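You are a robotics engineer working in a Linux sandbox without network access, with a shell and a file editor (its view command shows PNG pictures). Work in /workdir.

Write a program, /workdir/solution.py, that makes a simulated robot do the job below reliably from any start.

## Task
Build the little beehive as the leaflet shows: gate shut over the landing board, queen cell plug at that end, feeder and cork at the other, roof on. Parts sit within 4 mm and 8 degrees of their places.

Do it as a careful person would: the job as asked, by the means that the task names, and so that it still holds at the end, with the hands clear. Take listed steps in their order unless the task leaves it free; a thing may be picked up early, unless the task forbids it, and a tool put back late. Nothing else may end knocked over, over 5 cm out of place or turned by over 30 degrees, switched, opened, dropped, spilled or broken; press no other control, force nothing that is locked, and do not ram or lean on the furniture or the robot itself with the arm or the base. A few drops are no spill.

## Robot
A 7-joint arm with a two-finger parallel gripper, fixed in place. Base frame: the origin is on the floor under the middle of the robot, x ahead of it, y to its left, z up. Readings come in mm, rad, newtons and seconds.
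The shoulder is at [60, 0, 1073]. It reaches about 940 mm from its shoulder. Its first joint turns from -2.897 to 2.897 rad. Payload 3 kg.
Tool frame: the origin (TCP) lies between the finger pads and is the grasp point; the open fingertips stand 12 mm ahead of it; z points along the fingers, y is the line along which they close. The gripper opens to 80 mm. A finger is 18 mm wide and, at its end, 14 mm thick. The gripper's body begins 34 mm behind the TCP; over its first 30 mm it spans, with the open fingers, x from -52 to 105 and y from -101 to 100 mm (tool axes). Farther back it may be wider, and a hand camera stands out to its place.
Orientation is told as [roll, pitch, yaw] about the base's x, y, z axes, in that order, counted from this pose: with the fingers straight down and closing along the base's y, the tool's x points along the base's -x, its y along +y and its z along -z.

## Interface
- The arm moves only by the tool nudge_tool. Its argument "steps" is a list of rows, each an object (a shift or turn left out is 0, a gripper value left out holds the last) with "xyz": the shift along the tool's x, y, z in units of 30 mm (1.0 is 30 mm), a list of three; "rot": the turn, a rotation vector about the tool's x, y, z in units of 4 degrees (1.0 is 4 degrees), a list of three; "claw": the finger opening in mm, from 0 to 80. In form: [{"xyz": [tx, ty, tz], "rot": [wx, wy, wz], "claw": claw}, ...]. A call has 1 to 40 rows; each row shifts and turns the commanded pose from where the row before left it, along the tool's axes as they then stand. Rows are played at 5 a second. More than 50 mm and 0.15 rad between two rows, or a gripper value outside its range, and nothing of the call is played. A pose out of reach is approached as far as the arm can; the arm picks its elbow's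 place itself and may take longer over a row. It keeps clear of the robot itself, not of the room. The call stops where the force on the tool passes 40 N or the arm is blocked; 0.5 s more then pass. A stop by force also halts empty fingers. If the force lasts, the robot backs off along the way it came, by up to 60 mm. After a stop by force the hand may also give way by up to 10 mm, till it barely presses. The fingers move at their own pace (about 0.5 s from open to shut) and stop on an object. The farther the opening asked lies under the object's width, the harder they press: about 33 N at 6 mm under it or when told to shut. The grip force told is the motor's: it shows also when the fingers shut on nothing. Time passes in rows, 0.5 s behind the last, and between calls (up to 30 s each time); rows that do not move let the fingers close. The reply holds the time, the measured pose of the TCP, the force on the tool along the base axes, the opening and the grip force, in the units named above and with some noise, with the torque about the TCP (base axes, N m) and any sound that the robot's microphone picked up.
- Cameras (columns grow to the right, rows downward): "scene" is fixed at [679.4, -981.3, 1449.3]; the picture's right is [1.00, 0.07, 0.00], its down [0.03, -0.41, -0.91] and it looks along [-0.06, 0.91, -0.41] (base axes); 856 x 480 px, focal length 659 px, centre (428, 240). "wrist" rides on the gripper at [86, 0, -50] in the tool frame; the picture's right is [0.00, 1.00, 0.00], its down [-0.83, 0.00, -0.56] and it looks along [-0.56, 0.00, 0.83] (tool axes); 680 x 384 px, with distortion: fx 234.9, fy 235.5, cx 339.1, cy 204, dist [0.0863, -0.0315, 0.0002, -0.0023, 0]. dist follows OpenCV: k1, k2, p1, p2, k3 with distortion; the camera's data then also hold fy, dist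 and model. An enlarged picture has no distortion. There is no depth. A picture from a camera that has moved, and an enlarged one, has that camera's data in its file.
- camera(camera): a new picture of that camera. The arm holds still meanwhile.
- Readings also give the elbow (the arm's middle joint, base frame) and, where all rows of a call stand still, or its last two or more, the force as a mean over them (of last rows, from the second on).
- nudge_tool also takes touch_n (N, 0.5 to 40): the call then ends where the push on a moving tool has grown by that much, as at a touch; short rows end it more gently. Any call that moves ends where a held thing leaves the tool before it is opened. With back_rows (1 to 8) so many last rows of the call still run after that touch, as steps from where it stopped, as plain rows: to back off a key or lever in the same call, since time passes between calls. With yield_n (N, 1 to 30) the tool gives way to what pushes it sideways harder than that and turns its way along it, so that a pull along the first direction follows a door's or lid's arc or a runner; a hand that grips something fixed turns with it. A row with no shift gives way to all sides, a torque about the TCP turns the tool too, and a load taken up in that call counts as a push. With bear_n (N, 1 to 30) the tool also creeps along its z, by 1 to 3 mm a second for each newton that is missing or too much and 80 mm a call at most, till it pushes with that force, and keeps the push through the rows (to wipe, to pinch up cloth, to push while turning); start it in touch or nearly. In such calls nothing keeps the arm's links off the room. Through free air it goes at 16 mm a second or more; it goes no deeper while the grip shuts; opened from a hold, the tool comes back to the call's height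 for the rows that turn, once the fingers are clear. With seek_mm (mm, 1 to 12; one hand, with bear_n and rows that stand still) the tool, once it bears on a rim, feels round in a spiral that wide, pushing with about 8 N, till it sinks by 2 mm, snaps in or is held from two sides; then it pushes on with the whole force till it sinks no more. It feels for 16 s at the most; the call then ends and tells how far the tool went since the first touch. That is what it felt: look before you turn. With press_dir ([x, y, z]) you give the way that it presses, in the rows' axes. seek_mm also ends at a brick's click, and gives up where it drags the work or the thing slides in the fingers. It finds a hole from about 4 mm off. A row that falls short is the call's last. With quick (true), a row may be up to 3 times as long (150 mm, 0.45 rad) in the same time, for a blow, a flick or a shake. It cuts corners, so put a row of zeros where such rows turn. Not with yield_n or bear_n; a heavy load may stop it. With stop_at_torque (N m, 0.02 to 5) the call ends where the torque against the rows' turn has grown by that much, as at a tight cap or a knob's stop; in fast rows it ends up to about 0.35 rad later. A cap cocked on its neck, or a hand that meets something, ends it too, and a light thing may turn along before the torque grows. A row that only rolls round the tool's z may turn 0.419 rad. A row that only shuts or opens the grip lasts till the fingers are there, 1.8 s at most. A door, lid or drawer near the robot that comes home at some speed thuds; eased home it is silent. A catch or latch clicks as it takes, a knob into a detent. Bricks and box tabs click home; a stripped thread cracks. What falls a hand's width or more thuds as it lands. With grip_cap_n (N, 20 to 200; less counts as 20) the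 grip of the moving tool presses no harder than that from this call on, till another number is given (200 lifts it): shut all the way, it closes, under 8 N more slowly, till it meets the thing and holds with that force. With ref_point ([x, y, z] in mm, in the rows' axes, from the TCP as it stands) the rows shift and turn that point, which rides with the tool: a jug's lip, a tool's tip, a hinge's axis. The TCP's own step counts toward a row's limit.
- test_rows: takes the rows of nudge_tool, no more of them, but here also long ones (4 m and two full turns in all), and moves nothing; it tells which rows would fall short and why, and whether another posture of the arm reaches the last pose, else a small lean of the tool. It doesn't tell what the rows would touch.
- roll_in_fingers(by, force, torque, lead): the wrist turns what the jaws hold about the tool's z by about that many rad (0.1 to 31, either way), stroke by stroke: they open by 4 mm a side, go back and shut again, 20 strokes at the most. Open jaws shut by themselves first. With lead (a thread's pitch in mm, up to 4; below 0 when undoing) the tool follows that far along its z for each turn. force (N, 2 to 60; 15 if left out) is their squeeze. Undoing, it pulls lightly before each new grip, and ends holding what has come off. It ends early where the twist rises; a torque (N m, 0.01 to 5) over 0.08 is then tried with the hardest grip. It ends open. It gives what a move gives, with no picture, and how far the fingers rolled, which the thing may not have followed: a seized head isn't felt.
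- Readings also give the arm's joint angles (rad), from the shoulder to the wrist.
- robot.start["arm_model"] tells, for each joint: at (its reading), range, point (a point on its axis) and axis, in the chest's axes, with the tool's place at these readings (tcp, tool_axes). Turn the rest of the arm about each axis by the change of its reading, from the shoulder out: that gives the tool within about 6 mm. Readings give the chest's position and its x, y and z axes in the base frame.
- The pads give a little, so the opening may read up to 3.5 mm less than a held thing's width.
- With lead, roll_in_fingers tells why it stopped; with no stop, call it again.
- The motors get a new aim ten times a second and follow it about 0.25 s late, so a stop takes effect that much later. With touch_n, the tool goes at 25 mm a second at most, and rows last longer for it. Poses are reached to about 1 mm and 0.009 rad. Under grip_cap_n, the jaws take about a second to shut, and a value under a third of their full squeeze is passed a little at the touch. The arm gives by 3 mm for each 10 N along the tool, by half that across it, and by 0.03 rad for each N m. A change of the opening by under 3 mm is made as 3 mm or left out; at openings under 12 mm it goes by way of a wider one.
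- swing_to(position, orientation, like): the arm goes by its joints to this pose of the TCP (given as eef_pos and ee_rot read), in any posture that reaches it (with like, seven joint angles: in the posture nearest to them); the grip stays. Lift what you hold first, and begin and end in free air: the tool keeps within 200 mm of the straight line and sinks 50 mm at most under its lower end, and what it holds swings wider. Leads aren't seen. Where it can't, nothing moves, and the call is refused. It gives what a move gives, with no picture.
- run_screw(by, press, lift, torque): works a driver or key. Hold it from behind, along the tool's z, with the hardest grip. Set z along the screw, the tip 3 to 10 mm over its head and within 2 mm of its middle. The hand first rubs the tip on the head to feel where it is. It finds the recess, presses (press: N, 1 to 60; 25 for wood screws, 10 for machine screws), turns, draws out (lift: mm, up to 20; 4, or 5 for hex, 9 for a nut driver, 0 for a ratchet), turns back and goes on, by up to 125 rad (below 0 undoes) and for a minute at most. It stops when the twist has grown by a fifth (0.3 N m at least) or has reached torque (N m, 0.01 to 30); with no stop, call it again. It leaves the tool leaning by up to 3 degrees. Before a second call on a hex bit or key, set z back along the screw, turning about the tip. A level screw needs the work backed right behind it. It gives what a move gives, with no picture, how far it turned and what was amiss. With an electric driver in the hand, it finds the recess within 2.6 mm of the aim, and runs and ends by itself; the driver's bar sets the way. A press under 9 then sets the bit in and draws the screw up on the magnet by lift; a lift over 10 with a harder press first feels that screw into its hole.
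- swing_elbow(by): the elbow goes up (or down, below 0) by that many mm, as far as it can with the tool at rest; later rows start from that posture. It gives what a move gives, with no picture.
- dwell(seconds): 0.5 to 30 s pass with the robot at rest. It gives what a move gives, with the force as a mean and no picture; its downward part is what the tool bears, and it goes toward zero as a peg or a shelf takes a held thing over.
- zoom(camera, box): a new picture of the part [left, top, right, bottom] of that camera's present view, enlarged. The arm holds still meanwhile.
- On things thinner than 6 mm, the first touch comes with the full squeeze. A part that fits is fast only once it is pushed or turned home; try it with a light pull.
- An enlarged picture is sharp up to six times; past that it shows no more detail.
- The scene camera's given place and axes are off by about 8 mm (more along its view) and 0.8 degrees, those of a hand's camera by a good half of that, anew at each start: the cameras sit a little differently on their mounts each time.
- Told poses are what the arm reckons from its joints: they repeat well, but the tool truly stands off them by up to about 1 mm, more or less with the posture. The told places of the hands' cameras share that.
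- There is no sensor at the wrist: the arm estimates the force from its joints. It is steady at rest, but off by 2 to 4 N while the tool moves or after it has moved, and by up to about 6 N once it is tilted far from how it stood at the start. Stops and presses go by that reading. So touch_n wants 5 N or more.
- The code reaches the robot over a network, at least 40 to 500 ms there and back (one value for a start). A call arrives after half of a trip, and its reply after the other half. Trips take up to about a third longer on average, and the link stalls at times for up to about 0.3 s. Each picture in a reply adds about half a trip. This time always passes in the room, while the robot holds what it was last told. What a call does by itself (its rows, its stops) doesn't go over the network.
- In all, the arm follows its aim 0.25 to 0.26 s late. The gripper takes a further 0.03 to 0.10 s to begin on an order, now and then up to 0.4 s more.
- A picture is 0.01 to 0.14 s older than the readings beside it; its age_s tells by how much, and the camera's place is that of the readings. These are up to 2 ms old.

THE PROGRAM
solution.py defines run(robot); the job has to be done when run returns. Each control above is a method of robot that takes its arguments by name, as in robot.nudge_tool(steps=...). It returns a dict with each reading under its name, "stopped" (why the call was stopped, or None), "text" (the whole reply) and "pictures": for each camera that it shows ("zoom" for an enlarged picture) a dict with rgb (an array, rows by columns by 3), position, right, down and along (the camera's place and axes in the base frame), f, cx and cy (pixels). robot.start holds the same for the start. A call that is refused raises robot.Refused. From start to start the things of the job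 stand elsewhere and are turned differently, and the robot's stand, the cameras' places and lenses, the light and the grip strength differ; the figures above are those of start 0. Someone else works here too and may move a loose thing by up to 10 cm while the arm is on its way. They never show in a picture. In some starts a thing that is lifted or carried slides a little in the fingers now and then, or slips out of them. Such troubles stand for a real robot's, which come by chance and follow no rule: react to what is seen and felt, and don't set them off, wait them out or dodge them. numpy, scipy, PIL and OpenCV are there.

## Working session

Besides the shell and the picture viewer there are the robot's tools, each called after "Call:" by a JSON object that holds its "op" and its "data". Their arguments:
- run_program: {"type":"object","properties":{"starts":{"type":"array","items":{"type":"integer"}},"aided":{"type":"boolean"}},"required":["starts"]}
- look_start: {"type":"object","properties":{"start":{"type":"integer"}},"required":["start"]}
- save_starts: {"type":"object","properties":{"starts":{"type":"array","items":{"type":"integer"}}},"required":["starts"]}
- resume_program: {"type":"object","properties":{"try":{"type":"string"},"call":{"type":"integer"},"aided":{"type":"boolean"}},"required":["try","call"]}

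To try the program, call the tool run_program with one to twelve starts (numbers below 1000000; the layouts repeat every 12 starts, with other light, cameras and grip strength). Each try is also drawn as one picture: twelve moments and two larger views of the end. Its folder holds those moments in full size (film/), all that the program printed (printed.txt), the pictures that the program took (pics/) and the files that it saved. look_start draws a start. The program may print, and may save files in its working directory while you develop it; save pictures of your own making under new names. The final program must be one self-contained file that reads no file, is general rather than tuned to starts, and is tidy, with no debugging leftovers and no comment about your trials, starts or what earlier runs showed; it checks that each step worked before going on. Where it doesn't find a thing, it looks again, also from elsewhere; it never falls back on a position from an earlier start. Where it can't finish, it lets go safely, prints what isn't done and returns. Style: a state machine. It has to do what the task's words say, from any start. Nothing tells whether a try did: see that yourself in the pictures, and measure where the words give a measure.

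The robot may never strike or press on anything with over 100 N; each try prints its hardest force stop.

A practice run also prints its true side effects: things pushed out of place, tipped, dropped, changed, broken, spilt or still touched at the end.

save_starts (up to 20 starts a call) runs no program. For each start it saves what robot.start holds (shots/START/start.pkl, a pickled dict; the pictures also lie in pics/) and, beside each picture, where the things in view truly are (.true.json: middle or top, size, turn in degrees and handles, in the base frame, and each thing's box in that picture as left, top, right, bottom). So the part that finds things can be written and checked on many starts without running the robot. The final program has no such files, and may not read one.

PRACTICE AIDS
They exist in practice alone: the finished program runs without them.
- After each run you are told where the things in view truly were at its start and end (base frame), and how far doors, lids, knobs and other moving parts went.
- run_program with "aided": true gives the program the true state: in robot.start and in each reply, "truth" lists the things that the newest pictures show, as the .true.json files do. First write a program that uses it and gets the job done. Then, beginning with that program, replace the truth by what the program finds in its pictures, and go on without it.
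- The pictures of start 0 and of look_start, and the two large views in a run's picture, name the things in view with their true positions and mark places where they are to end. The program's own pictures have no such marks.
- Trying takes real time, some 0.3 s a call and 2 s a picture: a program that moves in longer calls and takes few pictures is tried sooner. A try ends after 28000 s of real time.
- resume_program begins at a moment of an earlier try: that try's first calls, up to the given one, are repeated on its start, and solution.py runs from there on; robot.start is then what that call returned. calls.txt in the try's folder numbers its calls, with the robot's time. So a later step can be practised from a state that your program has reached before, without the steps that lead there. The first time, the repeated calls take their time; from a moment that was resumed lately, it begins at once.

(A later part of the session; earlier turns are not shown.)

```bash
cd /workdir; cat src/00*.py src/10_geometry.py src/20_parts.py src/30_arm.py
```

```text
"""Builds the little beehive.

Lengths are in mm, angles in degrees unless a name says otherwise, and poses
are 4x4 matrices.  Every part has a solid model that is fitted to the edges in
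the wrist camera's pictures.  A state machine follows the leaflet's steps and
checks each one in a fresh picture before it goes on.
"""
import dataclasses
import functools
import heapq
import itertools

import cv2
import numpy as np
from scipy.optimize import least_squares
from scipy.spatial.transform import Rotation

# ---------------------------------------------------------------- geometry

UP = np.array([0.0, 0.0, 1.0])


def shift(x=0.0, y=0.0, z=0.0):
    pose = np.eye(4)
    pose[:3, 3] = x, y, z
    return pose


def twist(six):
    """The pose for a shift (mm) and a rotation vector (rad)."""
    pose = shift(*six[:3])
    pose[:3, :3] = Rotation.from_rotvec(six[3:]).as_matrix()
    return pose


def untwist(pose):
    return np.r_[pose[:3, 3], Rotation.from_matrix(pose[:3, :3]).as_rotvec()]


def turn(axis, degrees):
    i, j = {"x": (1, 2), "y": (2, 0), "z": (0, 1)}[axis]
    c, s = np.cos(np.radians(degrees)), np.sin(np.radians(degrees))
    pose = np.eye(4)
    pose[i, i], pose[i, j], pose[j, i], pose[j, j] = c, -s, s, c
    return pose


def inv(pose):
    back = np.eye(4)
    back[:3, :3] = pose[:3, :3].T
    back[:3, 3] = -pose[:3, :3].T @ pose[:3, 3]
    return back


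def apply(pose, points):
    return np.asarray(points, float) @ pose[:3, :3].T + pose[:3, 3]


def unit(vectors):
    return vectors / np.maximum(np.linalg.norm(vectors, axis=-1, keepdims=True), 1e-9)


def heading(vector):
    return np.degrees(np.arctan2(vector[1], vector[0]))


def angle_between(a, b):
    return np.degrees(np.arccos(np.clip(unit(a) @ unit(b), -1, 1)))


def apart(a, b):
    """The distance and the angle between two poses."""
    six = untwist(inv(a) @ b)
    return np.linalg.norm(six[:3]), np.degrees(np.linalg.norm(six[3:]))


def blend(a, b, share):
    """The pose on the straight way from a to b."""
    return a @ twist(untwist(inv(a) @ b) * share)


def raised(pose, height):
    return shift(z=height) @ pose


def levelled(pose):
    """The upright pose with the same place and heading."""
    return shift(*pose[:3, 3]) @ turn("z", heading(pose[:3, 0]))


class Prism:
    """A convex outline drawn out along z."""

    def __init__(self, outline, bottom, top, paint):
        self.outline, self.paint = np.array(outline, float), paint
        self.bottom, self.top = bottom, top
        self.round = len(outline) > 4
        along = unit(np.roll(self.outline, -1, 0) - self.outline)
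        sides = np.c_[along[:, 1], -along[:, 0], np.zeros(len(along))]
        self.normals = np.vstack([sides, -UP, UP])
        self.offsets = np.r_[(sides[:, :2] * self.outline).sum(1), -bottom, top]

    def edges(self):
        """Yields the two ends, the two faces' normals and whether the edge is only a limb."""
        for k, here in enumerate(self.outline):
            there = self.outline[(k + 1) % len(self.outline)]
            side = self.normals[k]
            yield np.r_[here, self.bottom], np.r_[there, self.bottom], side, -UP, False
            yield np.r_[here, self.top], np.r_[there, self.top], side, UP, False
            before = self.normals[(k - 1) % len(self.outline)]
            yield np.r_[here, self.bottom], np.r_[here, self.top], side, before, self.round

    def faces(self, spacing):
        """Yields points spread over the faces, clear of the edges, each with its normal."""
        low, high = np.r_[self.outline.min(0), self.bottom], np.r_[self.outline.max(0), self.top]
        counts = np.maximum(np.round((high - low) / spacing), 1)
        grid = [a + (b - a) * (np.arange(n) + 0.5) / n for a, b, n in zip(low, high, counts)]
        for x, y in itertools.product(*grid[:2]):
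            if (self.normals[:-2, :2] @ (x, y) < self.offsets[:-2] - 0.9).all():
                yield np.r_[x, y, self.bottom, -UP]
                yield np.r_[x, y, self.top, UP]
        for k in range(0, len(self.outline), 3 if self.round else 1):
            here, there = self.outline[k], self.outline[(k + 1) % len(self.outline)]
            count = max(1, round(np.linalg.norm(there - here) / spacing))
            for share, z in itertools.product((np.arange(count) + 0.5) / count, grid[2]):
                yield np.r_[here + share * (there - here), z, self.normals[k]]

    def distance(self, points):
        """A lower bound of the distance from the points; negative inside."""
        return (points @ self.normals.T - self.offsets).max(1)

    def hides(self, points, eye):
        """Which points have this solid between them and the eye."""
        start = points @ self.normals.T - self.offsets + 0.15
        slope = (self.normals @ eye - self.offsets + 0.15) - start
        slope[abs(slope) < 1e-9] = 1e-9
        cross = -start / slope
        enter = np.where(slope < 0, cross, 0).max(1)
        leave = np.where(slope > 0, cross, 1).min(1)
        return enter < leave


def box(x, y, z, paint=None):
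    """A box from three ranges; a single number is a width about zero."""
    (x0, x1), (y0, y1), (z0, z1) = (sorted(r) if np.ndim(r) else (-r / 2, r / 2) for r in (x, y, z))
    return Prism([(x0, y0), (x1, y0), (x1, y1), (x0, y1)], z0, z1, paint)


def disc(diameter, z, paint=None, x=0.0, y=0.0):
    around = np.linspace(0, 2 * np.pi, 24, endpoint=False)
    return Prism(np.c_[np.cos(around), np.sin(around)] * diameter / 2 + (x, y), *z, paint)


class Shape:
    """A union of prisms, with points along its outer edges, round its marks and over its skin."""

    def __init__(self, solids, paint=None, marks=(), spacing=2.5):
        self.solids, self.marks = solids, marks
        rows = []
        for solid in list(solids) + list(marks):
            for a, b, first, second, limb in solid.edges():
                if solid in marks:
                    if second[2] < 1:
                        continue
                    first = UP
                count = max(1, int(round(np.linalg.norm(b - a) / spacing)))
                for share in (np.arange(count) + 0.5) / count:
                    rows.append(np.r_[a + share * (b - a), unit(b - a), first, second, limb])
        rows = np.array(rows)
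        points, first, second = rows[:, :3], rows[:, 6:9], rows[:, 9:12]
        is_mark = (first == second).all(1)
        outer = np.ones(len(rows), bool)
        for probe in (first + second, first - 0.5 * second, second - 0.5 * first):
            outer &= self.distance(points + 0.1 * probe) > 0
        rows = rows[outer | is_mark]
        self.points, self.tangents = rows[:, :3], rows[:, 3:6]
        self.first, self.second, self.limb = rows[:, 6:9], rows[:, 9:12], rows[:, 12] > 0
        self.low, self.high = self.points.min(0), self.points.max(0)
        self.middle = (self.low + self.high) / 2
        self.radius = np.linalg.norm(self.points - self.middle, axis=1).max()
        faces = [(row, solid.paint or paint) for solid in solids for row in solid.faces(3 * spacing)]
        rows = np.array([row for row, _ in faces])
        outer = self.distance(rows[:, :3] + 0.1 * rows[:, 3:]) > 0
        for mark in marks:
            outer &= mark.distance(rows[:, :3]) > 1
        self.skin, self.normals = rows[outer, :3], rows[outer, 3:]
        self.paints = np.array([name for _, name in faces])[outer]
        self.cloud = np.vstack([self.points[::2], self.skin])

    def distance(self, points):
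        return np.min([solid.distance(points) for solid in self.solids], axis=0)

    def hides(self, points, eye):
        hidden = np.zeros(len(points), bool)
        rays = points - eye
        nearest = np.clip(rays @ (self.middle - eye) / (rays * rays).sum(1), 0, 1)
        near = np.linalg.norm(eye + nearest[:, None] * rays - self.middle, axis=1) < self.radius + 2
        if near.any():
            hidden[near] = np.any([solid.hides(points[near], eye) for solid in self.solids], axis=0)
        return hidden

    def facing(self, eye):
        """Which edge points can show from the eye, if nothing is in between."""
        rays = eye - self.points
        first, second = (rays * self.first).sum(1) > 0, (rays * self.second).sum(1) > 0
        return np.where(self.limb, first != second, first | second)



def separation(a, a_pose, b, b_pose, limit):
    """How far two shapes are apart, up to the limit; negative where they overlap."""
    relative = inv(b_pose) @ a_pose
    if np.linalg.norm(apply(relative, a.middle) - b.middle) < a.radius + b.radius + limit:
        for points, shape in ((apply(relative, a.cloud), b), (apply(inv(relative), b.cloud), a)):
            near = points[((points > shape.low - max(limit, 0)) & (points < shape.high + max(limit, 0))).all(1)]
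            if len(near):
                limit = min(limit, shape.distance(near).min())
    return limit

# ---------------------------------------------------------------- the kit

SIGNS = (1, -1)
FLOOR_TOP, SIDE_TOP, POST_TOP, BLOCK_TOP = 24.0, 124.0, 152.0, 30.0


def hive_shape():
    solids = [box(162, 178.2, (14, FLOOR_TOP)), box(100, (-119, -89.3), (16, FLOOR_TOP), "yellow")]
    post = [((57.3, 81), (65.3, 89.1)), ((72.3, 81), (59.3, 65.3)),
            ((51.3, 59.75), (59.3, 67.8)), ((51.3, 57.3), (80.3, 89.1))]
    for a, b, (x, y) in itertools.product(SIGNS, SIGNS, post):
        solids.append(box(np.multiply(x, a), np.multiply(y, b), (FLOOR_TOP, POST_TOP)))
    return Shape(solids, "pine")


def side_shape():
    ends = [-64.45] + [y + side for y in (-45, -15, 15, 45) for side in (-5.9, 5.9)] + [64.45]
    teeth = [box(ends[k:k + 2], 10.8, (90, 99.8)) for k in range(0, 10, 2)]
    return Shape([box(128.9, 10.8, (0, 90))] + teeth, "green")


def entrance_shape():
    solids = [box(112.9, 10.8, (14, 127.9))]
    for a in SIGNS:
        solids += [box((13 * a, 56.45 * a), 10.8, (0, 14)),
                   box((18.8 * a, 26 * a), (-11.9, -5.4), (0, 55.7), "metal"),
                   box((13 * a, 26 * a), (-14.6, -11.9), (0, 55.7), "metal")]
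    return Shape(solids, "yellow", spacing=2)


def frame_shape():
    bars = [box((49 * a, 55 * a), 14, (0, 75)) for a in SIGNS]
    return Shape(bars + [box(110, 13.9, (75, 83.8)), box(142, 9.8, (76, 83.8)),
                         box(98, 14, (0, 6)), box(98, 3, (6, 75), "wax")], "pine")


def feeder_shape():
    solids = [box(95, 15, (0, 2))]
    for a in SIGNS:
        solids += [box(99.4, (7.5 * a, 9.7 * a), (0, 83.8)), box((47.5 * a, 49.7 * a), 15, (0, 83.8)),
                   box((49.7 * a, 70.9 * a), 9.8, (76, 83.8))]
    return Shape(solids, "red")


def cover_shape():
    lips = [box((72.6 * a, 80.6 * a), 57.1, (0, 8)) for a in SIGNS]
    return Shape(lips + [box(161.2, 57.1, (8, 15.8))], "oak", [disc(12, (8, 15.8))])


def roof_shape():
    solids = [box(181, 197, (24, 27.8), "metal"), box(69.6, 15.6, (27.8, 52), "teak")]
    for a in SIGNS:
        solids += [box((83.5 * a, 90.5 * a), 197, (0, 24)), box(167, (91.5 * a, 98.5 * a), (0, 24))]
    return Shape(solids, "rust", spacing=3)


def stand_shape():
    screws = [disc(6.3, (0, 21.5), x=15 * a, y=9 * b) for a in SIGNS for b in SIGNS]
    return Shape([box(50, (3.3 * a, 15 * a), (0, 21.5)) for a in SIGNS], "pine", screws, spacing=2)


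def block_shape():
    holes = [disc(12.5, (0, 29.8), x=30 * a) for a in SIGNS]
    screws = [disc(6.3, (0, 29.8), x=52 * a, y=10.8 * a) for a in SIGNS]
    return Shape([box(120, 36, (0, 29.8))], "pine", holes + screws)


SHAPES = {
    "hive": hive_shape(),
    "side": side_shape(),
    "entrance": entrance_shape(),
    "blue": Shape([box(112.9, 10.8, (0, 127.9))], "blue"),
    "gate": Shape([box(35.9, 5, (0, 89.8)), box(15.8, (-17.6, -2.5), (68, 87.7), "teak")], "metal", spacing=1.5),
    "frame": frame_shape(),
    "feeder": feeder_shape(),
    "cover": cover_shape(),
    "plug": Shape([disc(20, (0, 13.8)), disc(11, (-9.7, 0)), disc(8.2, (-24, -9.7), "wax")], "yellow", spacing=1.5),
    "cork": Shape([disc(21, (0, 11.8)), disc(11, (-10, 0))], "cork", spacing=1.5),
    "roof": roof_shape(),
    "stand": stand_shape(),
    "block": block_shape(),
    "rack": Shape([box(84, 80, (0, 22))], "pine", spacing=4),
    "leaflet": Shape([box(420, 2, (0, 306))], "metal", spacing=5),
}


def laid(kind, axis="x", degrees=0):
    """The pose of a thing that is tipped over like this and rests on the plane z = 0."""
    return raised(turn(axis, degrees), -apply(turn(axis, degrees), SHAPES[kind].points)[:, 2].min())


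# How things stand on the table, and how else they may be met.
STANCES = {kind: np.eye(4) for kind in SHAPES}
STANCES.update(gate=laid("gate", "x", 77.5), plug=laid("plug", "x", 90), cork=laid("cork", "x", 180),
               leaflet=laid("leaflet", "x", -30))
RESTS = {kind: [stance] for kind, stance in STANCES.items()}
RESTS["gate"] += [laid("gate", "x", 100), laid("gate", "x", -90), np.eye(4)]
RESTS["cork"] = [shift(z=BLOCK_TOP)]
LEANS = {"gate": 3, "plug": 3, "leaflet": 1, "side": 0.5, "entrance": 0.5, "blue": 0.5, "frame": 0.5}


def finger_solids(gap, margin=0.0):
    steps = ((0, 14.4, -6, 12, 18), (8, 18, -10, -6, 19), (10, 20.2, -14, -10, 19), (11, 22.3, -18, -14, 20),
             (11, 25.5, -34, -18, 22))
    return [box(width + 2 * margin, np.multiply((gap / 2 + inner - margin, gap / 2 + outer + margin), a),
                (back - margin, front + margin))
            for a in SIGNS for inner, outer, back, front, width in steps]


@functools.lru_cache(None)
def hand_shape(gap):
    """The gripper in the tool frame, with its camera and the wrist behind it."""
    solids = [box(38, 202, (-64, -34)), box(58, 204, (-115, -64)), box((-53, -29), 26, (-81, -43)),
              box((70, 106), 26, (-84, -49)), box((28, 70), 12, (-100, -68)), disc(104, (-260, -115))]
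    return Shape(solids + finger_solids(gap), spacing=4)


@functools.lru_cache(None)
def blind_shape(gap):
    """What the gripper hides from its own camera."""
    return Shape([box(42, 204, (-64, -32))] + finger_solids(gap, 1.5), spacing=20)
# ---------------------------------------------------------------- the arm

DOWN = turn("y", 180)
UPPER_ARM, FOREARM, WRIST_OFFSET, HAND_LENGTH, LINK_RADIUS = 326.6, 392.8, 88.0, 207.0, 62.0
FINGERTIP = 12.0
MAX_ROWS = 40


class Setback(Exception):
    """A step did not work out and has to be begun again."""


def tool_pose(reply):
    return shift(*reply["eef_pos"]) @ twist(
        np.r_[0, 0, 0, Rotation.from_euler("xyz", reply["ee_rot"]).as_rotvec()]) @ DOWN


def rows_through(start, poses):
    rows = []
    for a, b in zip([start] + poses, poses):
        step = untwist(inv(a) @ b)
        rows.append({"xyz": (step[:3] / 30).tolist(), "rot": (np.degrees(step[3:]) / 4).tolist()})
    return rows


def divide(start, poses, step, angle=7.5):
    """The way through the poses in steps no longer than given."""
    way = []
    for a, b in zip([start] + poses, poses):
        distance, rotation = apart(a, b)
        count = int(np.ceil(max(distance / step, rotation / angle) - 1e-6))
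        way += [blend(a, b, (k + 1) / count) for k in range(count)]
    return way or poses[-1:]


class Arm:
    """Moves the tool through poses in the base frame and keeps the latest readings."""

    def __init__(self, robot):
        self.robot = robot
        self.shoulder = np.add(robot.start["chest position"], robot.start["arm_model"]["point"][0])
        self.note(robot.start)
        self.aim = self.pose

    def note(self, reply):
        self.pose = tool_pose(reply)
        self.gap = reply["finger_gap"]
        self.force = np.array(reply["ft_force"])
        self.stopped = reply["stopped"]

    def follow(self, way, rest=0, **options):
        """Plays one row for each pose; tells whether the tool got to the last."""
        way = way + way[-1:] * rest
        for first in range(0, len(way), MAX_ROWS):
            part = way[first:first + MAX_ROWS]
            start = self.aim
            self.note(self.robot.nudge_tool(steps=rows_through(start, part), **options))
            distance, rotation = apart(self.pose, part[-1])
            if self.stopped or distance > 5 or rotation > 2:
                nearest = min(divide(start, part, 0.25 if self.stopped else 50, 1),
                              key=lambda pose: np.linalg.norm(pose[:3, 3] - self.pose[:3, 3]))
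                log("  off", self.polar(part[-1]), six(inv(part[-1]) @ self.pose), self.stretch(part[-1]))
                distance, rotation = apart(self.pose, nearest)
                self.aim = nearest if self.stopped and distance < 1.5 and rotation < 1 else self.pose
                return False
            self.aim = part[-1]
        return True

    def move(self, *poses, speed=150, rest=0, **options):
        """Goes straight from pose to pose."""
        return self.follow(divide(self.aim, list(poses), speed / 5), rest, **options)

    def go(self, *poses, **options):
        """A move that has to arrive."""
        if not self.move(*poses, **options):
            raise Setback(f"the arm did not arrive ({self.stopped or 'out of reach'})")

    def feel(self, pose, force=6, speed=20):
        """Goes straight towards the pose until something is touched."""
        return self.move(pose, speed=speed, touch_n=force)

    def fingers(self, opening, **options):
        self.note(self.robot.nudge_tool(steps=[{"claw": float(np.clip(opening, 0, 80))}], **options))

    def wrist(self, pose):
        """Where the forearm ends when the tool has this pose."""
        axis = pose[:3, 2]
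        flange = pose[:3, 3] - HAND_LENGTH * axis - self.shoulder
        return self.shoulder + flange - WRIST_OFFSET * unit(flange - (flange @ axis) * axis)

    def stretch(self, pose):
        """How many mm the arm has to spare at the pose, and how far its last joint is from its limits."""
        return UPPER_ARM + FOREARM - np.linalg.norm(self.wrist(pose) - self.shoulder), 164 - abs(self.polar(pose)[5] - 45)

    def forearm(self, pose):
        """Points along the middle of the forearm, with the elbow up."""
        line = self.wrist(pose) - self.shoulder
        length = min(np.linalg.norm(line), UPPER_ARM + FOREARM)
        ahead = (length ** 2 + UPPER_ARM ** 2 - FOREARM ** 2) / (2 * length)
        elbow = ahead * unit(line) + np.sqrt(max(UPPER_ARM ** 2 - ahead ** 2, 0)) * unit(np.cross(line, np.cross(UP, line)))
        return self.shoulder + np.linspace(line, elbow, 10)

    def polar(self, pose):
        """Bearing, radius, height, the lean in the frame of that bearing, and the roll about the tool."""
        offset = pose[:3, 3] - self.shoulder
        bearing = heading(offset)
        local = turn("z", -bearing) @ pose
        axis = np.cross(-UP, local[:3, 2])
        lean = unit(axis) * np.radians(angle_between(-UP, local[:3, 2]))
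        roll = heading((inv(twist(np.r_[0, 0, 0, lean])) @ local @ DOWN)[:3, 0])
        return np.array([bearing, np.hypot(*offset[:2]), pose[2, 3], lean[0], lean[1], (roll + 135) % 360 - 135])

    def from_polar(self, values):
        bearing, radius, height, lean_x, lean_y, roll = values
        return (shift(*self.shoulder[:2]) @ turn("z", bearing) @ shift(radius, 0, height)
                @ twist([0, 0, 0, lean_x, lean_y, 0]) @ turn("z", roll) @ DOWN)

    def within_reach(self, pose, spare=12):
        """The pose, drawn in towards the robot as far as it has to be."""
        values = self.polar(pose)
        while self.stretch(self.from_polar(values))[0] < spare and values[1] > 300:
            values[1] -= 5
        return self.from_polar(values)

    def arc(self, start, goal):
        """Poses on a way round the shoulder that keeps the last joint within its range."""
        a, b = self.polar(start), self.polar(goal)
        change = b - a
        length = np.linalg.norm([np.radians(change[0]) * (a[1] + b[1]) / 2, change[1], change[2]])
        count = int(np.ceil(max(length / 130, abs(change[5]) / 35, np.linalg.norm(change[3:5]) / 0.4, 1e-6)))
        return [self.within_reach(self.from_polar(a + change * k / count), 6) for k in range(1, count)] + [goal]

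    def can_follow(self, poses):
        """Asks the robot whether it would reach the poses, one after the other."""
        try:
            reply = self.robot.test_rows(steps=rows_through(self.aim, poses[:MAX_ROWS]))
        except self.robot.Refused:
            return False
        return "would fall short" not in reply
cat: 'src/00*.py': No such file or directory
```

```bash
cd /workdir; cat src/40_vision.py src/50_search.py
```

```text
# ---------------------------------------------------------------- pictures

PIXEL_CENTRE = 0.5


def camera_pose(picture):
    left, _, right = np.linalg.svd(np.c_[picture["right"], picture["down"], picture["along"]])
    pose = shift(*picture["position"])
    pose[:3, :3] = left @ right
    return pose


class Camera:
    """The wrist camera: where it is told to sit on the tool, and how it truly stands off that."""

    def __init__(self, robot, arm):
        self.robot, self.arm = robot, arm
        self.lens = robot.start["pictures"]["wrist"]
        self.size = np.array(self.lens["rgb"].shape[1::-1], float)
        self.seat = inv(arm.pose) @ camera_pose(self.lens)
        self.seats = [untwist(self.seat)]
        self.error = np.eye(4)
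        self.table_tone = np.zeros(3)

    def shoot(self, points=None):
        """An enlarged picture round the points, or of nearly all that is in view."""
        low, high = np.array([70.0, 20.0]), self.size - (70, 56)
        if points is not None:
            local = apply(inv(self.arm.aim @ self.seat @ self.error), points)
            spots = local[:, :2] / np.maximum(local[:, 2:], 10) * self.lens["f"] + (self.lens["cx"], self.lens["cy"])
            low, high = (np.clip(corner, (70, 5), self.size - (70, 40)) for corner in (spots.min(0), spots.max(0)))
        half = self.size / 2 * np.clip(((high - low) / self.size).max() * 1.08, 0.25, 0.9)
        middle = np.clip((low + high) / 2, half + 0.5, self.size - half - 0.5)
        reply = self.robot.zoom(camera="wrist", box=np.r_[middle - half, middle + half].tolist())
        view = View(reply["pictures"]["zoom"], self, self.arm.gap)
        if len(self.seats) < 14:
            self.seats.append(untwist(inv(self.arm.pose) @ view.told))
            self.seat = twist(np.mean(self.seats, axis=0))
        self.arm.aim = view.tool
        return view


class View:
    """One picture with its camera."""

    def __init__(self, picture, camera, gap):
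        self.camera, self.hand = camera, blind_shape(round(gap))
        self.told = camera_pose(picture)
        self.focal = picture["f"]
        self.centre = np.array([picture["cx"], picture["cy"]]) - PIXEL_CENTRE
        self.image = cv2.GaussianBlur(picture["rgb"].astype(np.float32), (0, 0), 0.7)
        self.size = np.array(self.image.shape[1::-1])
        self.paintings = {}

    def tones(self):
        """The picture's tones, about as sharp as a chart can hold."""
        return tone(cv2.GaussianBlur(self.image, (0, 0), self.focal / 500))

    def mask(self, bodies):
        """One where the picture shows neither the fingers nor the bodies, else zero."""
        mask = np.ones(self.image.shape[:2], np.float32)
        for shape, pose in [(self.hand, self.tool)] + [(body.shape, body.pose_in(self)) for body in bodies]:
            for solid in shape.solids:
                corners = apply(pose, [(x, y, z) for x, y in solid.outline for z in (solid.bottom, solid.top)])
                if apply(inv(self.pose), corners)[:, 2].min() > 5:
                    cv2.fillConvexPoly(mask, cv2.convexHull(self.project(corners)[0].astype(np.int32)), 0)
        return mask

    def painted(self, paint):
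        if paint not in self.paintings:
            self.paintings[paint] = likeness(self.tones - np.float32(self.camera.table_tone), paint)
        return self.paintings[paint]

    @property
    def pose(self):
        return self.told @ self.camera.error

    @property
    def tool(self):
        return self.told @ inv(self.camera.seat)

    def project(self, points):
        """The points' pixels, and whether they lie in the picture."""
        local = apply(inv(self.pose), points)
        spots = local[..., :2] / np.maximum(local[..., 2:], 1) * self.focal + self.centre
        return spots, (local[..., 2] > 15) & (spots > 3).all(-1) & (spots < self.size - 4).all(-1)

    def shows(self, points, bodies):
        """Which points lie in the picture and are hidden neither by the hand nor by the bodies."""
        seen = self.project(points)[1]
        for shape, pose in [(self.hand, self.tool)] + [(body.shape, body.pose_in(self)) for body in bodies]:
            if seen.any():
                back = inv(pose)
                seen[seen] = ~shape.hides(apply(back, points[seen]), apply(back, self.pose[:3, 3]))
        return seen

    def sample(self, spots):
        spots = np.asarray(spots, np.float32)
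        return cv2.remap(self.image, spots[..., 0], spots[..., 1], cv2.INTER_CUBIC, borderMode=cv2.BORDER_REPLICATE)


class Body:
    """A thing in the room.  While it is held, its pose is told in the tool frame."""

    def __init__(self, kind, pose):
        self.kind, self.shape, self.pose = kind, SHAPES[kind], pose
        self.held = False
        self.riders = []

    @property
    def middle(self):
        return apply(self.pose, self.shape.middle)

    @property
    def pivot(self):
        return shift() if self.held else shift(*self.middle)

    def base_in(self, view):
        return view.tool if self.held else np.eye(4)

    def pose_in(self, view):
        return self.base_in(view) @ self.pose

    def put(self, pose):
        """Gives the body a new pose and takes along what is built onto it."""
        change = pose @ inv(self.pose)
        for body in [self, *self.riders]:
            body.pose = twist(untwist(change @ body.pose))

    def adjust(self, six):
        self.put(self.pivot @ twist(six) @ inv(self.pivot) @ self.pose)

# ---------------------------------------------------------------- fitting models to pictures

PROFILE_STEP = 0.5


def spread(x, y, z, about_x, about_y, about_z):
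    """How unsure a pose is, in mm and degrees."""
    return np.r_[x, y, z, np.radians([about_x, about_y, about_z])]


def on_table(distance, angle):
    return spread(distance, distance, 0.2, 0.02, 0.02, angle)


class Outline:
    """The edges that a body should show in a view, and the contrast that is found across them."""

    def __init__(self, body, view, others):
        self.body, self.view = body, view
        pose = body.pose_in(view)
        seen = body.shape.facing(apply(inv(pose), view.pose[:3, 3]))
        seen[seen] = view.shows(apply(pose, body.shape.points[seen]), {body, *others})
        self.points, self.tangents = body.shape.points[seen], body.shape.tangents[seen]
        spots, ahead = self.spots(), self.spots(0.5)
        clear = np.linalg.norm(ahead - spots, axis=1) > 0.12 * view.focal / self.local()[:, 2]
        self.points, self.tangents = self.points[clear], self.tangents[clear]

    def local(self):
        return apply(inv(self.view.pose) @ self.body.pose_in(self.view), self.points)

    def spots(self, along=0.0):
        return self.view.project(apply(self.body.pose_in(self.view), self.points + along * self.tangents))[0]

    def scan(self, reach):
        """Reads the picture across every edge point, so many pixels to both sides."""
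        self.start = self.spots()
        along = unit(self.spots(0.5) - self.start)
        self.across = np.c_[-along[:, 1], along[:, 0]]
        steps = np.arange(-np.ceil(reach) - 1, np.ceil(reach) + 1.1, PROFILE_STEP)
        line = self.start[:, None] + steps[:, None] * self.across[:, None]
        left, middle, right = (self.view.sample(line + side * along[:, None]) for side in (-1.2, 0, 1.2))
        mean = (left + middle + right) / 3
        self.steps = steps[1:-1]
        self.slope = np.linalg.norm(mean[:, 2:] - mean[:, :-2], axis=2)
        skew = np.linalg.norm(left - right, axis=2)[:, 1:-1] / 2.4
        contrast = np.maximum(self.slope - 1.2 * skew, 0) / (mean[:, 1:-1].mean(2) + 40)
        peaks = (self.slope >= np.roll(self.slope, 1, 1)) & (self.slope > np.roll(self.slope, -1, 1))
        peaks[:, [0, -1]] = False
        self.strength = np.where(peaks, contrast ** 2 / (contrast ** 2 + 0.035 ** 2), 0).astype(np.float32)

    def offsets(self, width):
        """How far across each point the likeliest edge lies, and how much it counts."""
        now = ((self.spots() - self.start) * self.across).sum(1)
        merit = self.strength * np.exp(-0.5 * ((self.steps - now[:, None]) / width) ** 2)
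        rows, best = np.arange(len(now)), np.clip(merit.argmax(1), 1, len(self.steps) - 2)
        before, peak, after = (self.slope[rows, best + k] for k in (-1, 0, 1))
        fine = np.clip((before - after) / np.minimum(before - 2 * peak + after, -1e-6), -1, 1) * PROFILE_STEP / 2
        return self.steps[best] + fine - now, self.strength[rows, best]

    def rates(self, mover):
        """How the points move across their edges with the mover's pose and with the camera's."""
        local = self.local()
        pull = np.c_[self.across, -(self.across * local[:, :2]).sum(1) / local[:, 2]] * self.view.focal / local[:, 2:]
        to_pivot = inv(mover.base_in(self.view) @ mover.pivot) @ self.view.pose
        turned = pull @ to_pivot[:3, :3].T
        return np.c_[turned, np.cross(apply(to_pivot, local), turned)], -np.c_[pull, np.cross(local, pull)]


def outlines_of(body, views, others):
    group = [body, *body.riders]
    lines = [Outline(member, view, [*others, *group]) for member in group for view in views]
    return [line for line in lines if len(line.points) >= 8]


def feel_out(body, views, others, doubt):
    """Tries many poses round the body's present one and moves it to the one with most edges."""
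    lines = outlines_of(body, views, others)
    if not lines:
        return
    for line in lines:
        line.scan(1)
    rates = np.vstack([line.rates(body)[0] for line in lines]) * doubt
    reach = np.clip(2.5 * np.quantile(np.linalg.norm(rates, axis=1), 0.9), 4, 70)
    for line in lines:
        line.scan(reach)
    random = np.random.default_rng(0)
    picks = random.permutation(len(rates))[:350]
    strength, rates = np.vstack([line.strength for line in lines])[picks], rates[picks].astype(np.float32)
    strength[:, [0, -1]] = 0
    tries, width = np.vstack([np.zeros(6), random.normal(size=(4000, 6))]), 0.3
    for _ in range(6):
        blur = max(0.8, width * reach / 8) / PROFILE_STEP
        soft = cv2.GaussianBlur(strength, (0, 1), blur) * blur * np.sqrt(2 * np.pi)
        columns = (tries.astype(np.float32) @ rates.T / PROFILE_STEP + soft.shape[1] / 2).astype(int)
        found = np.minimum(soft, 1)[np.arange(len(rates)), np.clip(columns, 0, soft.shape[1] - 1)]
        best = tries[np.argsort(0.004 * (tries ** 2).sum(1) - found.mean(1))[:40]]
        tries, width = np.vstack([best, np.repeat(best, 25, 0) + width * random.normal(size=(1000, 6))]), width * 0.6
    body.adjust(best[0] * doubt)


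def settle(doubts, views, others, camera_doubt=None):
    """Least squares on the nearest edges for the poses of the bodies and, if asked, for the camera's seat."""
    bodies, camera = list(doubts), views[0].camera
    scales = np.concatenate(list(doubts.values()) + [np.zeros(6) if camera_doubt is None else camera_doubt])
    total = np.zeros(len(scales))
    for widths in ((2.0, 1.5, 1.2), (1.0, 0.8, 0.8)):
        lines = [(body, line) for body in bodies for line in outlines_of(body, views, [*others, *bodies])]
        for _, line in lines:
            line.scan(3 * widths[0])
        for width in widths:
            matrix, vector = np.eye(len(scales)), -total
            for body, line in lines:
                offsets, weights = line.offsets(width)
                weights = weights / (1 + (offsets / (0.6 * width)) ** 2) * 2
                first = 6 * bodies.index(body)
                rates = np.zeros((len(offsets), len(scales)))
                rates[:, first:first + 6], rates[:, -6:] = line.rates(body)
                rates *= scales
                matrix, vector = matrix + rates.T @ (rates * weights[:, None]), vector + rates.T @ (offsets * weights)
            step = np.linalg.solve(matrix, vector)
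            total = total + step
            for body, six in zip(bodies, (step * scales).reshape(-1, 6)):
                body.adjust(six)
            camera.error = camera.error @ twist((step * scales)[-6:])


def edge_share(body, views, others):
    """The share of the body's edges that the pictures have where they should be."""
    found = []
    for line in outlines_of(body, views, others):
        line.scan(3)
        offsets, weights = line.offsets(1.0)
        found.append(weights * np.exp(-0.5 * (offsets / 0.9) ** 2))
    return float(np.concatenate(found).mean()) if found else 0.0


def fit(body, views, others, doubt):
    """Moves the body to where the pictures show it; tells how well it fits there."""
    feel_out(body, views, others, doubt)
    settle({body: doubt}, views, others)
    return edge_share(body, views, others)

# ---------------------------------------------------------------- searching the table

CELL, LAYER = 2.5, 6.0

# Tones of upward faces relative to the table's (redness, yellowness, brightness) and how much they vary.
PAINTS = {
    "table": ((0.0, 0.0, -0.1), (0.08, 0.12, 0.35)),
    "pine": ((-0.10, -0.01, 0.44), (0.05, 0.07, 0.25)),
    "oak": ((0.01, 0.14, 0.26), (0.05, 0.08, 0.2)),
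    "teak": ((0.08, 0.04, -0.21), (0.08, 0.1, 0.3)),
    "cork": ((-0.05, 0.03, 0.47), (0.05, 0.07, 0.25)),
    "metal": ((-0.22, -0.29, 0.45), (0.09, 0.11, 0.7)),
    "green": ((-0.66, -0.17, 0.02), (0.17, 0.15, 0.6)),
    "blue": ((-0.66, -0.68, 0.07), (0.17, 0.17, 0.6)),
    "red": ((0.56, -0.14, -0.32), (0.2, 0.15, 0.6)),
    "rust": ((0.42, -0.08, -0.3), (0.2, 0.15, 0.6)),
    "yellow": ((-0.06, 0.72, 0.25), (0.1, 0.25, 0.6)),
    "wax": ((-0.1, 0.45, 0.3), (0.1, 0.2, 0.5)),
}


def tone(rgb):
    """Redness and yellowness, largely free of shading, and brightness."""
    red, green, blue = np.moveaxis(np.log(np.maximum(rgb, 0) + 4), -1, 0)
    light = (red + green + blue) / 3
    return np.stack([red - green + 0.15 * light, green - blue + 0.15 * light, light], -1)


def likeness(tones, paint):
    middle, width = np.float32(PAINTS[paint])
    return np.exp(-0.5 * (((tones - middle) / width) ** 2).sum(-1))


def paint_share(body, views, others):
    """How much of the body's skin has the right colour in the pictures."""
    found = []
    for view in views:
        pose = body.pose_in(view)
        points, normals = apply(pose, body.shape.skin), body.shape.normals @ pose[:3, :3].T
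        seen = (unit(view.pose[:3, 3] - points) * normals).sum(1) > 0.25
        seen[seen] = view.shows(points[seen], {body, *others})
        if seen.any():
            tones = tone(view.sample(view.project(points[seen])[0][None])[0]) - view.camera.table_tone
            tones[:, 2] += 0.5 * (1 - normals[seen, 2])
            found += [likeness(tones[body.shape.paints[seen] == paint], paint) for paint in set(body.shape.paints)]
    return float(np.concatenate(found).mean()) if found else 0.0


@functools.lru_cache(None)
def stencil(kind, way):
    """What shows of a resting thing from straight above: its edges, its skin and the table round it."""
    shape, rest = SHAPES[kind], RESTS[kind][way]
    eye = apply(inv(rest), 5000 * UP)
    edges = shape.facing(eye) & ~shape.hides(shape.points, eye) & (abs(shape.tangents @ rest[2, :3]) < 0.95)
    skin = (shape.normals @ rest[2, :3] > 0.4) & ~shape.hides(shape.skin, eye)
    picks = []
    for shown, points, count in ((edges, shape.points, 56), (skin, shape.skin, 32)):
        shown = np.flatnonzero(shown & (apply(rest, points)[:, 2] < POST_TOP + 5))
        picks.append(np.random.default_rng(0).permutation(shown)[:count])
    centre = shift(*-apply(rest, shape.middle)[:2]) @ rest
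    low, high = apply(centre, shape.points).min(0)[:2] - 9, apply(centre, shape.points).max(0)[:2] + 9
    ring = [(*low + (high - low) * np.array(share) / 4, 0) for share in itertools.product(range(5), repeat=2)
            if {0, 4} & set(share)]
    return (centre, apply(centre, shape.points[picks[0]]), shape.tangents[picks[0]] @ rest[:3, :3].T,
            np.vstack([apply(centre, shape.skin[picks[1]]), ring]), [*shape.paints[picks[1]], *["table"] * len(ring)])


class Chart:
    """What several views show on level planes over a square of the table, but for the known bodies."""

    def __init__(self, views, known, middle, half, table):
        self.views, self.table = views, table
        self.masks = [cv2.erode(view.mask(known), np.ones((5, 5))) for view in views]
        self.corner, self.count = np.array(middle[:2]) - half, int(2 * half / CELL)
        self.layers, self.maps = {}, {}

    def warp(self, view, image, height):
        plane = inv(view.pose) @ shift(*self.corner, self.table + height)
        lens = np.array([[view.focal, 0, view.centre[0]], [0, view.focal, view.centre[1]], [0, 0, 1]])
        matrix = lens @ (plane[:3, [0, 1, 3]] * (CELL, CELL, 1))
        return cv2.warpPerspective(image, matrix, (self.count, self.count), flags=cv2.INTER_LINEAR | cv2.WARP_INVERSE_MAP)

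    def mean(self, level, draw):
        """The mean over the views of what draw makes of each."""
        if level not in self.layers:
            masks = [self.warp(view, mask, level * LAYER) > 0.99 for view, mask in zip(self.views, self.masks)]
            self.layers[level] = masks, np.sum(masks, axis=0, dtype=np.float32) + 0.7
        masks, count = self.layers[level]
        return sum(draw(view) * mask for view, mask in zip(self.views, masks)) / count

    def painted(self, level, paint):
        if (level, paint) not in self.maps:
            self.maps[level, paint] = self.mean(level, lambda view: self.warp(view, view.painted(paint), level * LAYER))
        return self.maps[level, paint]

    def edges(self, level):
        """The strength of edges, as two maps for the cosine and the sine of twice their normal's heading."""
        def draw(view):
            flat = self.warp(view, view.tones, level * LAYER)
            dx, dy = (cv2.Sobel(flat, -1, *order, scale=0.125) for order in ((1, 0), (0, 1)))
            xx, yy, xy = (cv2.transform(a * b, np.ones((1, 3))) for a, b in ((dx, dx), (dy, dy), (dx, dy)))
            return np.array([xx - yy, 2 * xy]) / (xx + yy + 0.05 ** 2)

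        if (level, "edges") not in self.maps:
            self.maps[level, "edges"] = [cv2.GaussianBlur(part, (0, 0), 0.8) for part in self.mean(level, draw)]
        return self.maps[level, "edges"]

    def add(self, total, image, offset, weight):
        x, y = np.round(offset[:2] / CELL).astype(int)
        if max(abs(x), abs(y)) < self.count:
            rows, columns = (slice(max(0, -k), self.count - max(0, k)) for k in (y, x))
            total[rows, columns] += np.float32(weight) * image[rows.start + y:rows.stop + y, columns.start + x:columns.stop + x]

    def candidates(self, kind, way, count):
        """The likeliest poses of a thing that rests in this way."""
        centre, edges, tangents, skin, paints = stencil(kind, way)
        best, best_yaw = np.full((2, self.count, self.count), -9, np.float32)
        steps = int(np.clip(np.linalg.norm(edges[:, :2], axis=1).max() * 0.8, 24, 90))
        for yaw in np.arange(steps) * 360 / steps:
            total = np.zeros_like(best)
            for point, tangent in zip(apply(turn("z", yaw), edges), tangents):
                double = np.radians(2 * (heading(tangent) + yaw + 90))
                for image, weight in zip(self.edges(round(point[2] / LAYER)), (np.cos(double), np.sin(double))):
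                    self.add(total, image, point, weight / len(edges))
            for point, paint in zip(apply(turn("z", yaw), skin), paints):
                self.add(total, self.painted(round(point[2] / LAYER), paint), point, 1.2 / len(skin))
            best_yaw[total > best], best = yaw, np.maximum(best, total)
        for _ in range(count):
            y, x = np.unravel_index(best.argmax(), best.shape)
            yield best[y, x], shift(*self.corner + np.array([x, y]) * CELL, self.table) @ turn("z", best_yaw[y, x]) @ centre
            cv2.circle(best, (int(x), int(y)), 8, -9, -1)


def merit_of(body, views, others):
    """How well edges and colours bear the body's pose out: about 1 if they do, under 0.5 if not."""
    others = [other for other in others if other is not body and other not in body.riders]
    shown = max([view.shows(apply(body.pose_in(view), body.shape.points), others).mean() for view in views] + [0])
    return (edge_share(body, views, others) + 0.5 * paint_share(body, views, others)) * min(1, shown / 0.35)


def best_views(body, views, others, count):
    """The views that show most of the body."""
    points = apply(body.pose, body.shape.points[::5])
    worth = [view.shows(points, others).mean() * view.focal / np.linalg.norm(view.pose[:3, 3] - body.middle)
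             for view in views]
    return [views[k] for k in np.argsort(worth)[::-1][:count] if worth[k] > 0.1 * max(worth)]


def search(kind, chart, others, count=1):
    """The things of this kind that fit the chart's views best, each with its merit."""
    tried = []
    for way in range(len(RESTS[kind])):
        for _, pose in chart.candidates(kind, way, count + 2):
            for flip in (0, 180) if kind in ("gate", "plug") else (0,):
                body = Body(kind, pose)
                body.adjust([0, 0, 0, 0, 0, np.radians(flip)])
                views = best_views(body, chart.views, others, 4)
                fit(body, views, others, spread(4, 4, 1.5, *[LEANS.get(kind, 0.1)] * 2, 4))
                lowest = [apply(pose, body.shape.points)[:, 2].min() for pose in (RESTS[kind][way], body.pose)]
                unrest = max(0, abs(lowest[1] - lowest[0] - chart.table) - 2.5)
                tried.append((merit_of(body, views, others) - 0.06 * unrest, body))
    found = []
    for merit, body in sorted(tried, key=lambda pair: -pair[0]):
        if all(np.linalg.norm(body.middle - other.middle) > 40 for _, other in found):
            found.append((merit, body))
    return found[:count]


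def face_rails(wall, views, others):
    """Turns the entrance wall's model round if the rails show on its plain face."""
    spots = np.array([(22 * a, -5.6, z) for a in SIGNS for z in (30, 37, 44, 51)])
    yellow = []
    for side in SIGNS:
        points, found = apply(wall.pose, spots * (1, side, 1)), [0.35]
        plain = Body("blue", wall.pose)
        for view in views:
            seen = view.shows(points, [plain, *(body for body in others if body is not wall)])
            if seen.any():
                tones = tone(view.sample(view.project(points[seen])[0][None])[0]) - view.camera.table_tone
                found += list(tones[:, 1])
        yellow.append(np.mean(found))
    if yellow[0] > yellow[1]:
        wall.pose = wall.pose @ turn("z", 180)
```

```bash
cd /workdir; cat src/60_scene.py
```

```text
# ---------------------------------------------------------------- the scene

SHOULDER_OVER_FOOT = 333.0
CRUISE = POST_TOP + 24
FOUND = 0.6
FENCE = 165.0
NEAR_RING = [(bearing, 450, 400, 0.26) for bearing in (-36, -12, 12, 32)]
FAR_RING = [(bearing, 640, 320, 0.17) for bearing in (38, 19, 0, -20, -40)]
INVENTORY = ({"roof": 1, "side": 2, "blue": 1, "entrance": 1, "frame": 3, "feeder": 1},
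             {"cover": 2, "block": 1, "gate": 1},
             {"stand": 1, "cork": 1, "plug": 1})
RACKED = ("side", "blue", "entrance", "frame")


class Scene:
    """What is known of the table and the things on it, and the safe ways for the hand among them."""

    def __init__(self, robot):
        self.arm = Arm(robot)
        self.camera = Camera(robot, self.arm)
        self.bodies, self.outposts = [], []
        self.table = self.arm.shoulder[2] - SHOULDER_OVER_FOOT
        picture = robot.start["pictures"]["scene"]
        eye, along = np.array(picture["position"]), np.array(picture["along"])
        self.bearing = heading(eye + along * (self.table + 120 - eye[2]) / along[2] - self.arm.shoulder)

    def every(self, kind):
        return [body for body in self.bodies if body.kind == kind]

    def one(self, kind):
        return next(iter(self.every(kind)), None)

    @property
    def load(self):
        return next((body for body in self.bodies if body.held), None)

    def besides(self, *bodies):
        return [body for body in self.bodies if body not in bodies]

    # -- room to move

    def room_for(self, shape, pose, ignore=(), limit=25.0):
        """How far a shape at this pose is from the things on the table."""
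        for body in self.besides(self.load, *ignore):
            limit = separation(shape, pose, body.shape, body.pose, limit)
        return limit

    def room_for_forearm(self, tool, ignore=(), limit=25.0):
        """How far the forearm is from the table and the things on it."""
        links = self.arm.forearm(tool)
        limit = min(limit, links[:, 2].min() - LINK_RADIUS - self.table)
        for body in self.besides(self.load, *ignore):
            if np.linalg.norm(links - body.middle, axis=1).min() < body.shape.radius + LINK_RADIUS + limit:
                points = apply(body.pose, body.shape.cloud[::3])
                limit = min(limit, np.linalg.norm(points[:, None] - links, axis=2).min() - LINK_RADIUS)
        return limit

    def carried(self, tool):
        """The shapes that move with the tool, each with its pose."""
        load = [(self.load.shape, tool @ self.load.pose)] if self.load else []
        return [(hand_shape(round(self.arm.gap)), tool)] + load

    def lowest(self, tool):
        return min(apply(pose, shape.points)[:, 2].min() for shape, pose in self.carried(tool)) - self.table

    def room_at(self, tool, limit=25.0):
        """The room round the arm with the hand as it is now, and round its load."""
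        limit = self.room_for_forearm(tool, limit=min(limit, self.lowest(tool)))
        for shape, pose in self.carried(tool):
            limit = self.room_for(shape, pose, limit=limit)
        return limit

    def lifted(self, tool, height):
        """The pose above this one where nothing of hand and load hangs lower than the height."""
        return raised(tool, max(0, height - self.lowest(tool)))

    def way_to(self, goal, start):
        """The poses of a free way: direct if that is clear, else over the top of things."""
        direct = self.arm.arc(start, goal)
        if all(self.room_at(pose, 13) > 12 for pose in divide(start, direct, 25, 12)):
            return direct
        for extra, inward in itertools.product((0, 50, 120), (0, 70, 150)):
            first, last = (self.arm.within_reach(self.lifted(pose, CRUISE + extra), 4) for pose in (start, goal))
            between = [self.arm.from_polar(self.arm.polar(pose) - (0, inward, 0, 0, 0, 0)) for pose in (first, last)]
            way = [first, between[0], *self.arm.arc(*between), last]
            if all(self.room_at(pose, 13) > 12 for pose in divide(first, way, 30, 15)):
                return way + [goal]
        raise Setback("there is no free way for the hand")

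    def travel(self, goal):
        way = self.way_to(goal, self.arm.aim)
        self.arm.go(*way, speed=170 if self.load else 230, rest=1)

    # -- looking

    def fenced(self, tool):
        """Whether the hand keeps near the kit, and so off the room's walls."""
        outline = cv2.convexHull(np.float32([self.arm.shoulder[:2], *self.outposts]))
        return not self.outposts or all(cv2.pointPolygonTest(outline, (x, y), True) > -FENCE
                                        for x, y, _ in apply(tool, hand_shape(80).points[::25]))

    def viewpoint(self, point, roll, distance, lean=16):
        """A free pose from which the camera has the point in the middle of its view."""
        for share, extra in itertools.product((1, 0.5, 0), range(0, 300, 30)):
            facing = turn("z", heading(point - self.arm.shoulder) + share * roll) @ turn("y", lean) @ DOWN
            eye = point - (distance + extra) * (facing @ self.camera.seat)[:3, 2]
            pose = self.arm.within_reach(shift(*eye) @ facing @ shift(*-self.camera.seat[:3, 3]), 20)
            if self.room_at(pose) > 20 and self.fenced(pose):
                return pose
        raise Setback("there is no room to look from")

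    def shoot(self, *bodies, margin=15):
        """A picture of the bodies and the margin round them."""
        corners = np.array(list(itertools.product(SIGNS, repeat=3)))
        return self.camera.shoot(np.vstack([
            apply(self.arm.aim @ body.pose if body.held else body.pose,
                  body.shape.middle + corners * (body.shape.high - body.shape.middle + margin)) for body in bodies]))

    def views_of(self, body, rolls, distance, margin=15, lean=16):
        """Pictures of the body from several sides."""
        views = []
        for roll in rolls:
            self.travel(self.viewpoint(body.middle, roll, distance, lean))
            views.append(self.shoot(body, margin=margin))
        return views

    def sweep(self, stations=NEAR_RING + FAR_RING, turned=0):
        """Pictures of the whole table."""
        views = []
        for bearing, radius, height, lean in stations:
            pose = self.arm.from_polar([self.bearing + bearing + turned, radius, self.table + height, 0, lean, 0])
            self.arm.go(self.lifted(self.arm.aim, 300), *self.arm.arc(self.lifted(self.arm.aim, 300), pose), speed=240, rest=1)
            views.append(self.camera.shoot())
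        return views

    def chart(self, views, known, table=None):
        middle = self.arm.from_polar([self.bearing, 660, 0, 0, 0, 0])[:3, 3]
        return Chart(views, known, middle, 520, table or self.table)

    def learn_table_tone(self, views):
        spots = np.array([self.arm.from_polar([self.bearing + bearing, radius, self.table, 0, 0, 0])[:3, 3]
                          for bearing in range(-30, 31, 3) for radius in range(520, 860, 30)])
        tones = [tone(view.sample(view.project(spots)[0][None])[0])[view.shows(spots, [])] for view in views]
        self.camera.table_tone = np.median(np.concatenate(tones), axis=0)

    def find_hive(self, views):
        """Looks for the hive's floor, first level with the arm's foot and then at other heights."""
        for height in self.table + np.array([0, -30, 30, -60, 60]):
            for _, pose in self.chart(views, [], height).candidates("hive", 0, 2):
                hive = Body("hive", pose)
                best = best_views(hive, views, [], 1)
                fit(hive, best, [], spread(5, 5, 7, 0.5, 0.5, 2))
                if merit_of(hive, best, []) > 0.7:
                    hive.pose = levelled(hive.pose)
                    return hive
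        raise Setback("the hive's floor is not in sight")

    def calibrate(self, hive, views):
        """Finds how the camera sits on the hand, from the hive as it shows from several sides."""
        sightings, points = [], hive.shape.points[::100]
        for view in views:
            seen = Body("hive", hive.pose)
            if view.shows(apply(seen.pose, points), []).mean() > 0.7:
                if fit(seen, [view], [], spread(6, 6, 8, 0.5, 0.5, 1)) > 0.55:
                    sightings.append((view.told, apply(inv(view.pose) @ seen.pose, points)))

        def misfit(x):
            true = apply(hive.pose @ twist([*x[6:9], 0, 0, x[9]]), points)
            return np.concatenate([(apply(told @ twist(x[:6]), local) - true).ravel() for told, local in sightings]
                                  + [x[:6] / spread(10, 10, 10, 1, 1, 1)])

        if len(sightings) < 4:
            raise Setback("the hive's floor does not show well enough")
        x = least_squares(misfit, np.zeros(10), loss="soft_l1").x
        self.camera.error, hive.pose = twist(x[:6]), hive.pose @ twist([*x[6:9], 0, 0, x[9]])
        for _ in range(2):
            settle({hive: spread(2, 2, 2, 0.01, 0.01, 1)}, views, self.bodies, spread(2, 2, 2, 0.3, 0.3, 0.3))
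        self.table = hive.pose[2, 3]

    def refind(self, body, margin=130):
        """Looks for a body round where it was last seen, and then on the whole table."""
        self.bodies = self.besides(body)
        try:
            for wide in (False, True):
                self.arm.fingers(80)
                known = self.besides(*self.every("block"), *self.every("rack"), *self.every("stand"))
                if wide:
                    chart = self.chart(self.sweep(turned=-6), known)
                else:
                    chart = Chart(self.views_of(body, (-55, 0, 55), 300, margin), known, body.middle, margin + 110, self.table)
                for merit, found in search(body.kind, chart, self.bodies):
                    if merit > FOUND:
                        body.put(found.pose)
                        if body.kind == "entrance":
                            face_rails(body, chart.views, self.bodies)
                        return
        finally:
            self.bodies.append(body)
        raise Setback(f"the {body.kind} is not in sight")

    def take_stock(self, views):
        """Searches the views for everything that is not known yet, big things first."""
        for group in INVENTORY:
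            chart = self.chart(views, self.besides(*self.every("block")))
            for kind, count in group.items():
                missing = count - len(self.every(kind))
                for merit, body in search(kind, chart, self.bodies, missing) if missing else ():
                    if merit > FOUND:
                        self.enter(body, views)

    def enter(self, body, views):
        if body.kind == "entrance":
            face_rails(body, views, self.bodies)
        self.bodies.append(body)

    def depth_in_kit(self, point):
        """How far the point is inside the area that the kit first took up, where there is sure to be table."""
        return cv2.pointPolygonTest(cv2.convexHull(np.float32(self.outposts)), (point[0], point[1]), True)

    def free_spots(self, near, radius):
        """Places among the kit with this much bare table round them, the nearest first."""
        grid = np.array([(*near[:2] + step, self.table + 5) for step in
                         np.mgrid[-420:421:20, -420:421:20].reshape(2, -1).T])
        grid = grid[[self.depth_in_kit(spot) > 0 for spot in grid]]
        room = np.full(len(grid), 999.0)
        for body in self.besides(self.load):
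            footprint = apply(body.pose, body.shape.cloud[::4])[:, :2]
            room = np.minimum(room, np.linalg.norm(grid[:, None, :2] - footprint, axis=2).min(1))
        spots = []
        for k in np.argsort(np.linalg.norm(grid - near, axis=1) - 3 * np.minimum(room, 2 * radius)):
            if room[k] > radius and all(np.linalg.norm(grid[k] - spot) > 45 for spot in spots):
                spots.append(grid[k] - 5 * UP)
        return spots

    def touch_table(self):
        """Feels for the table's true height with the fingertips."""
        self.arm.fingers(0)
        for spot, roll in itertools.product(self.free_spots(self.one("hive").middle, 28), (0, 90, -90, 45, -45)):
            pose = shift(*spot + (FINGERTIP + 12) * UP) @ turn("z", heading(spot - self.arm.shoulder) + roll) @ DOWN
            if self.arm.stretch(pose)[0] > 40 and self.room_for(hand_shape(0), raised(pose, -20)) > 12:
                self.travel(raised(pose, 40))
                self.arm.go(pose, speed=100, rest=1)
                if not self.arm.feel(raised(pose, -20), 5, 10):
                    height = self.arm.pose[2, 3] - FINGERTIP
                    self.arm.go(raised(pose, 40))
                    return height if abs(height - self.table) < 6 else self.table
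                self.arm.go(raised(pose, 40))
        return self.table

    def survey(self):
        """Finds the table and the kit, and calibrates the camera on the way."""
        self.arm.fingers(80)
        views = self.sweep(NEAR_RING)
        self.learn_table_tone(views)
        hive = self.find_hive(views)
        self.bodies, self.table, self.bearing = [hive], hive.pose[2, 3], heading(hive.middle - self.arm.shoulder)
        views += self.sweep(FAR_RING)
        self.learn_table_tone(views)
        self.bodies += [body for merit, body in search("leaflet", self.chart(views, [hive]), [hive]) if merit > FOUND]
        views += self.views_of(hive, (-85, 0, 85, 170), 300, lean=20)
        self.calibrate(hive, views)
        for leaflet in self.every("leaflet"):
            fit(leaflet, views, self.bodies, spread(4, 4, 2, 1, 1, 1))
        self.take_stock(views)
        self.bodies += [Body("rack", levelled(body.pose)) for body in self.bodies if body.kind in RACKED]
        self.outposts = [body.middle[:2] for body in self.bodies if body.kind not in ("leaflet", "gate", "plug")]
        table = self.touch_table()
        log("  table", self.table, table, [(b.kind, b.middle.round()) for b in self.bodies if b.kind != "rack"])
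        standing = [body for body in self.bodies if body.kind in ("hive", "roof", "cover", "block")]
        for body in self.bodies:
            body.pose = raised(body.pose, table - self.table)
        self.camera.error = shift(z=(self.table - table) * 0.83) @ shift(y=(table - self.table) * 0.56) @ self.camera.error
        self.table = table
        for body in standing:
            body.pose = levelled(raised(body.pose, table - body.pose[2, 3]))
        for _ in range(2):
            settle({body: spread(2, 2, 0.03, 0.01, 0.01, 1) for body in standing}, views, self.bodies,
                   spread(2, 2, 2, 0.3, 0.3, 0.3))
        return views
```

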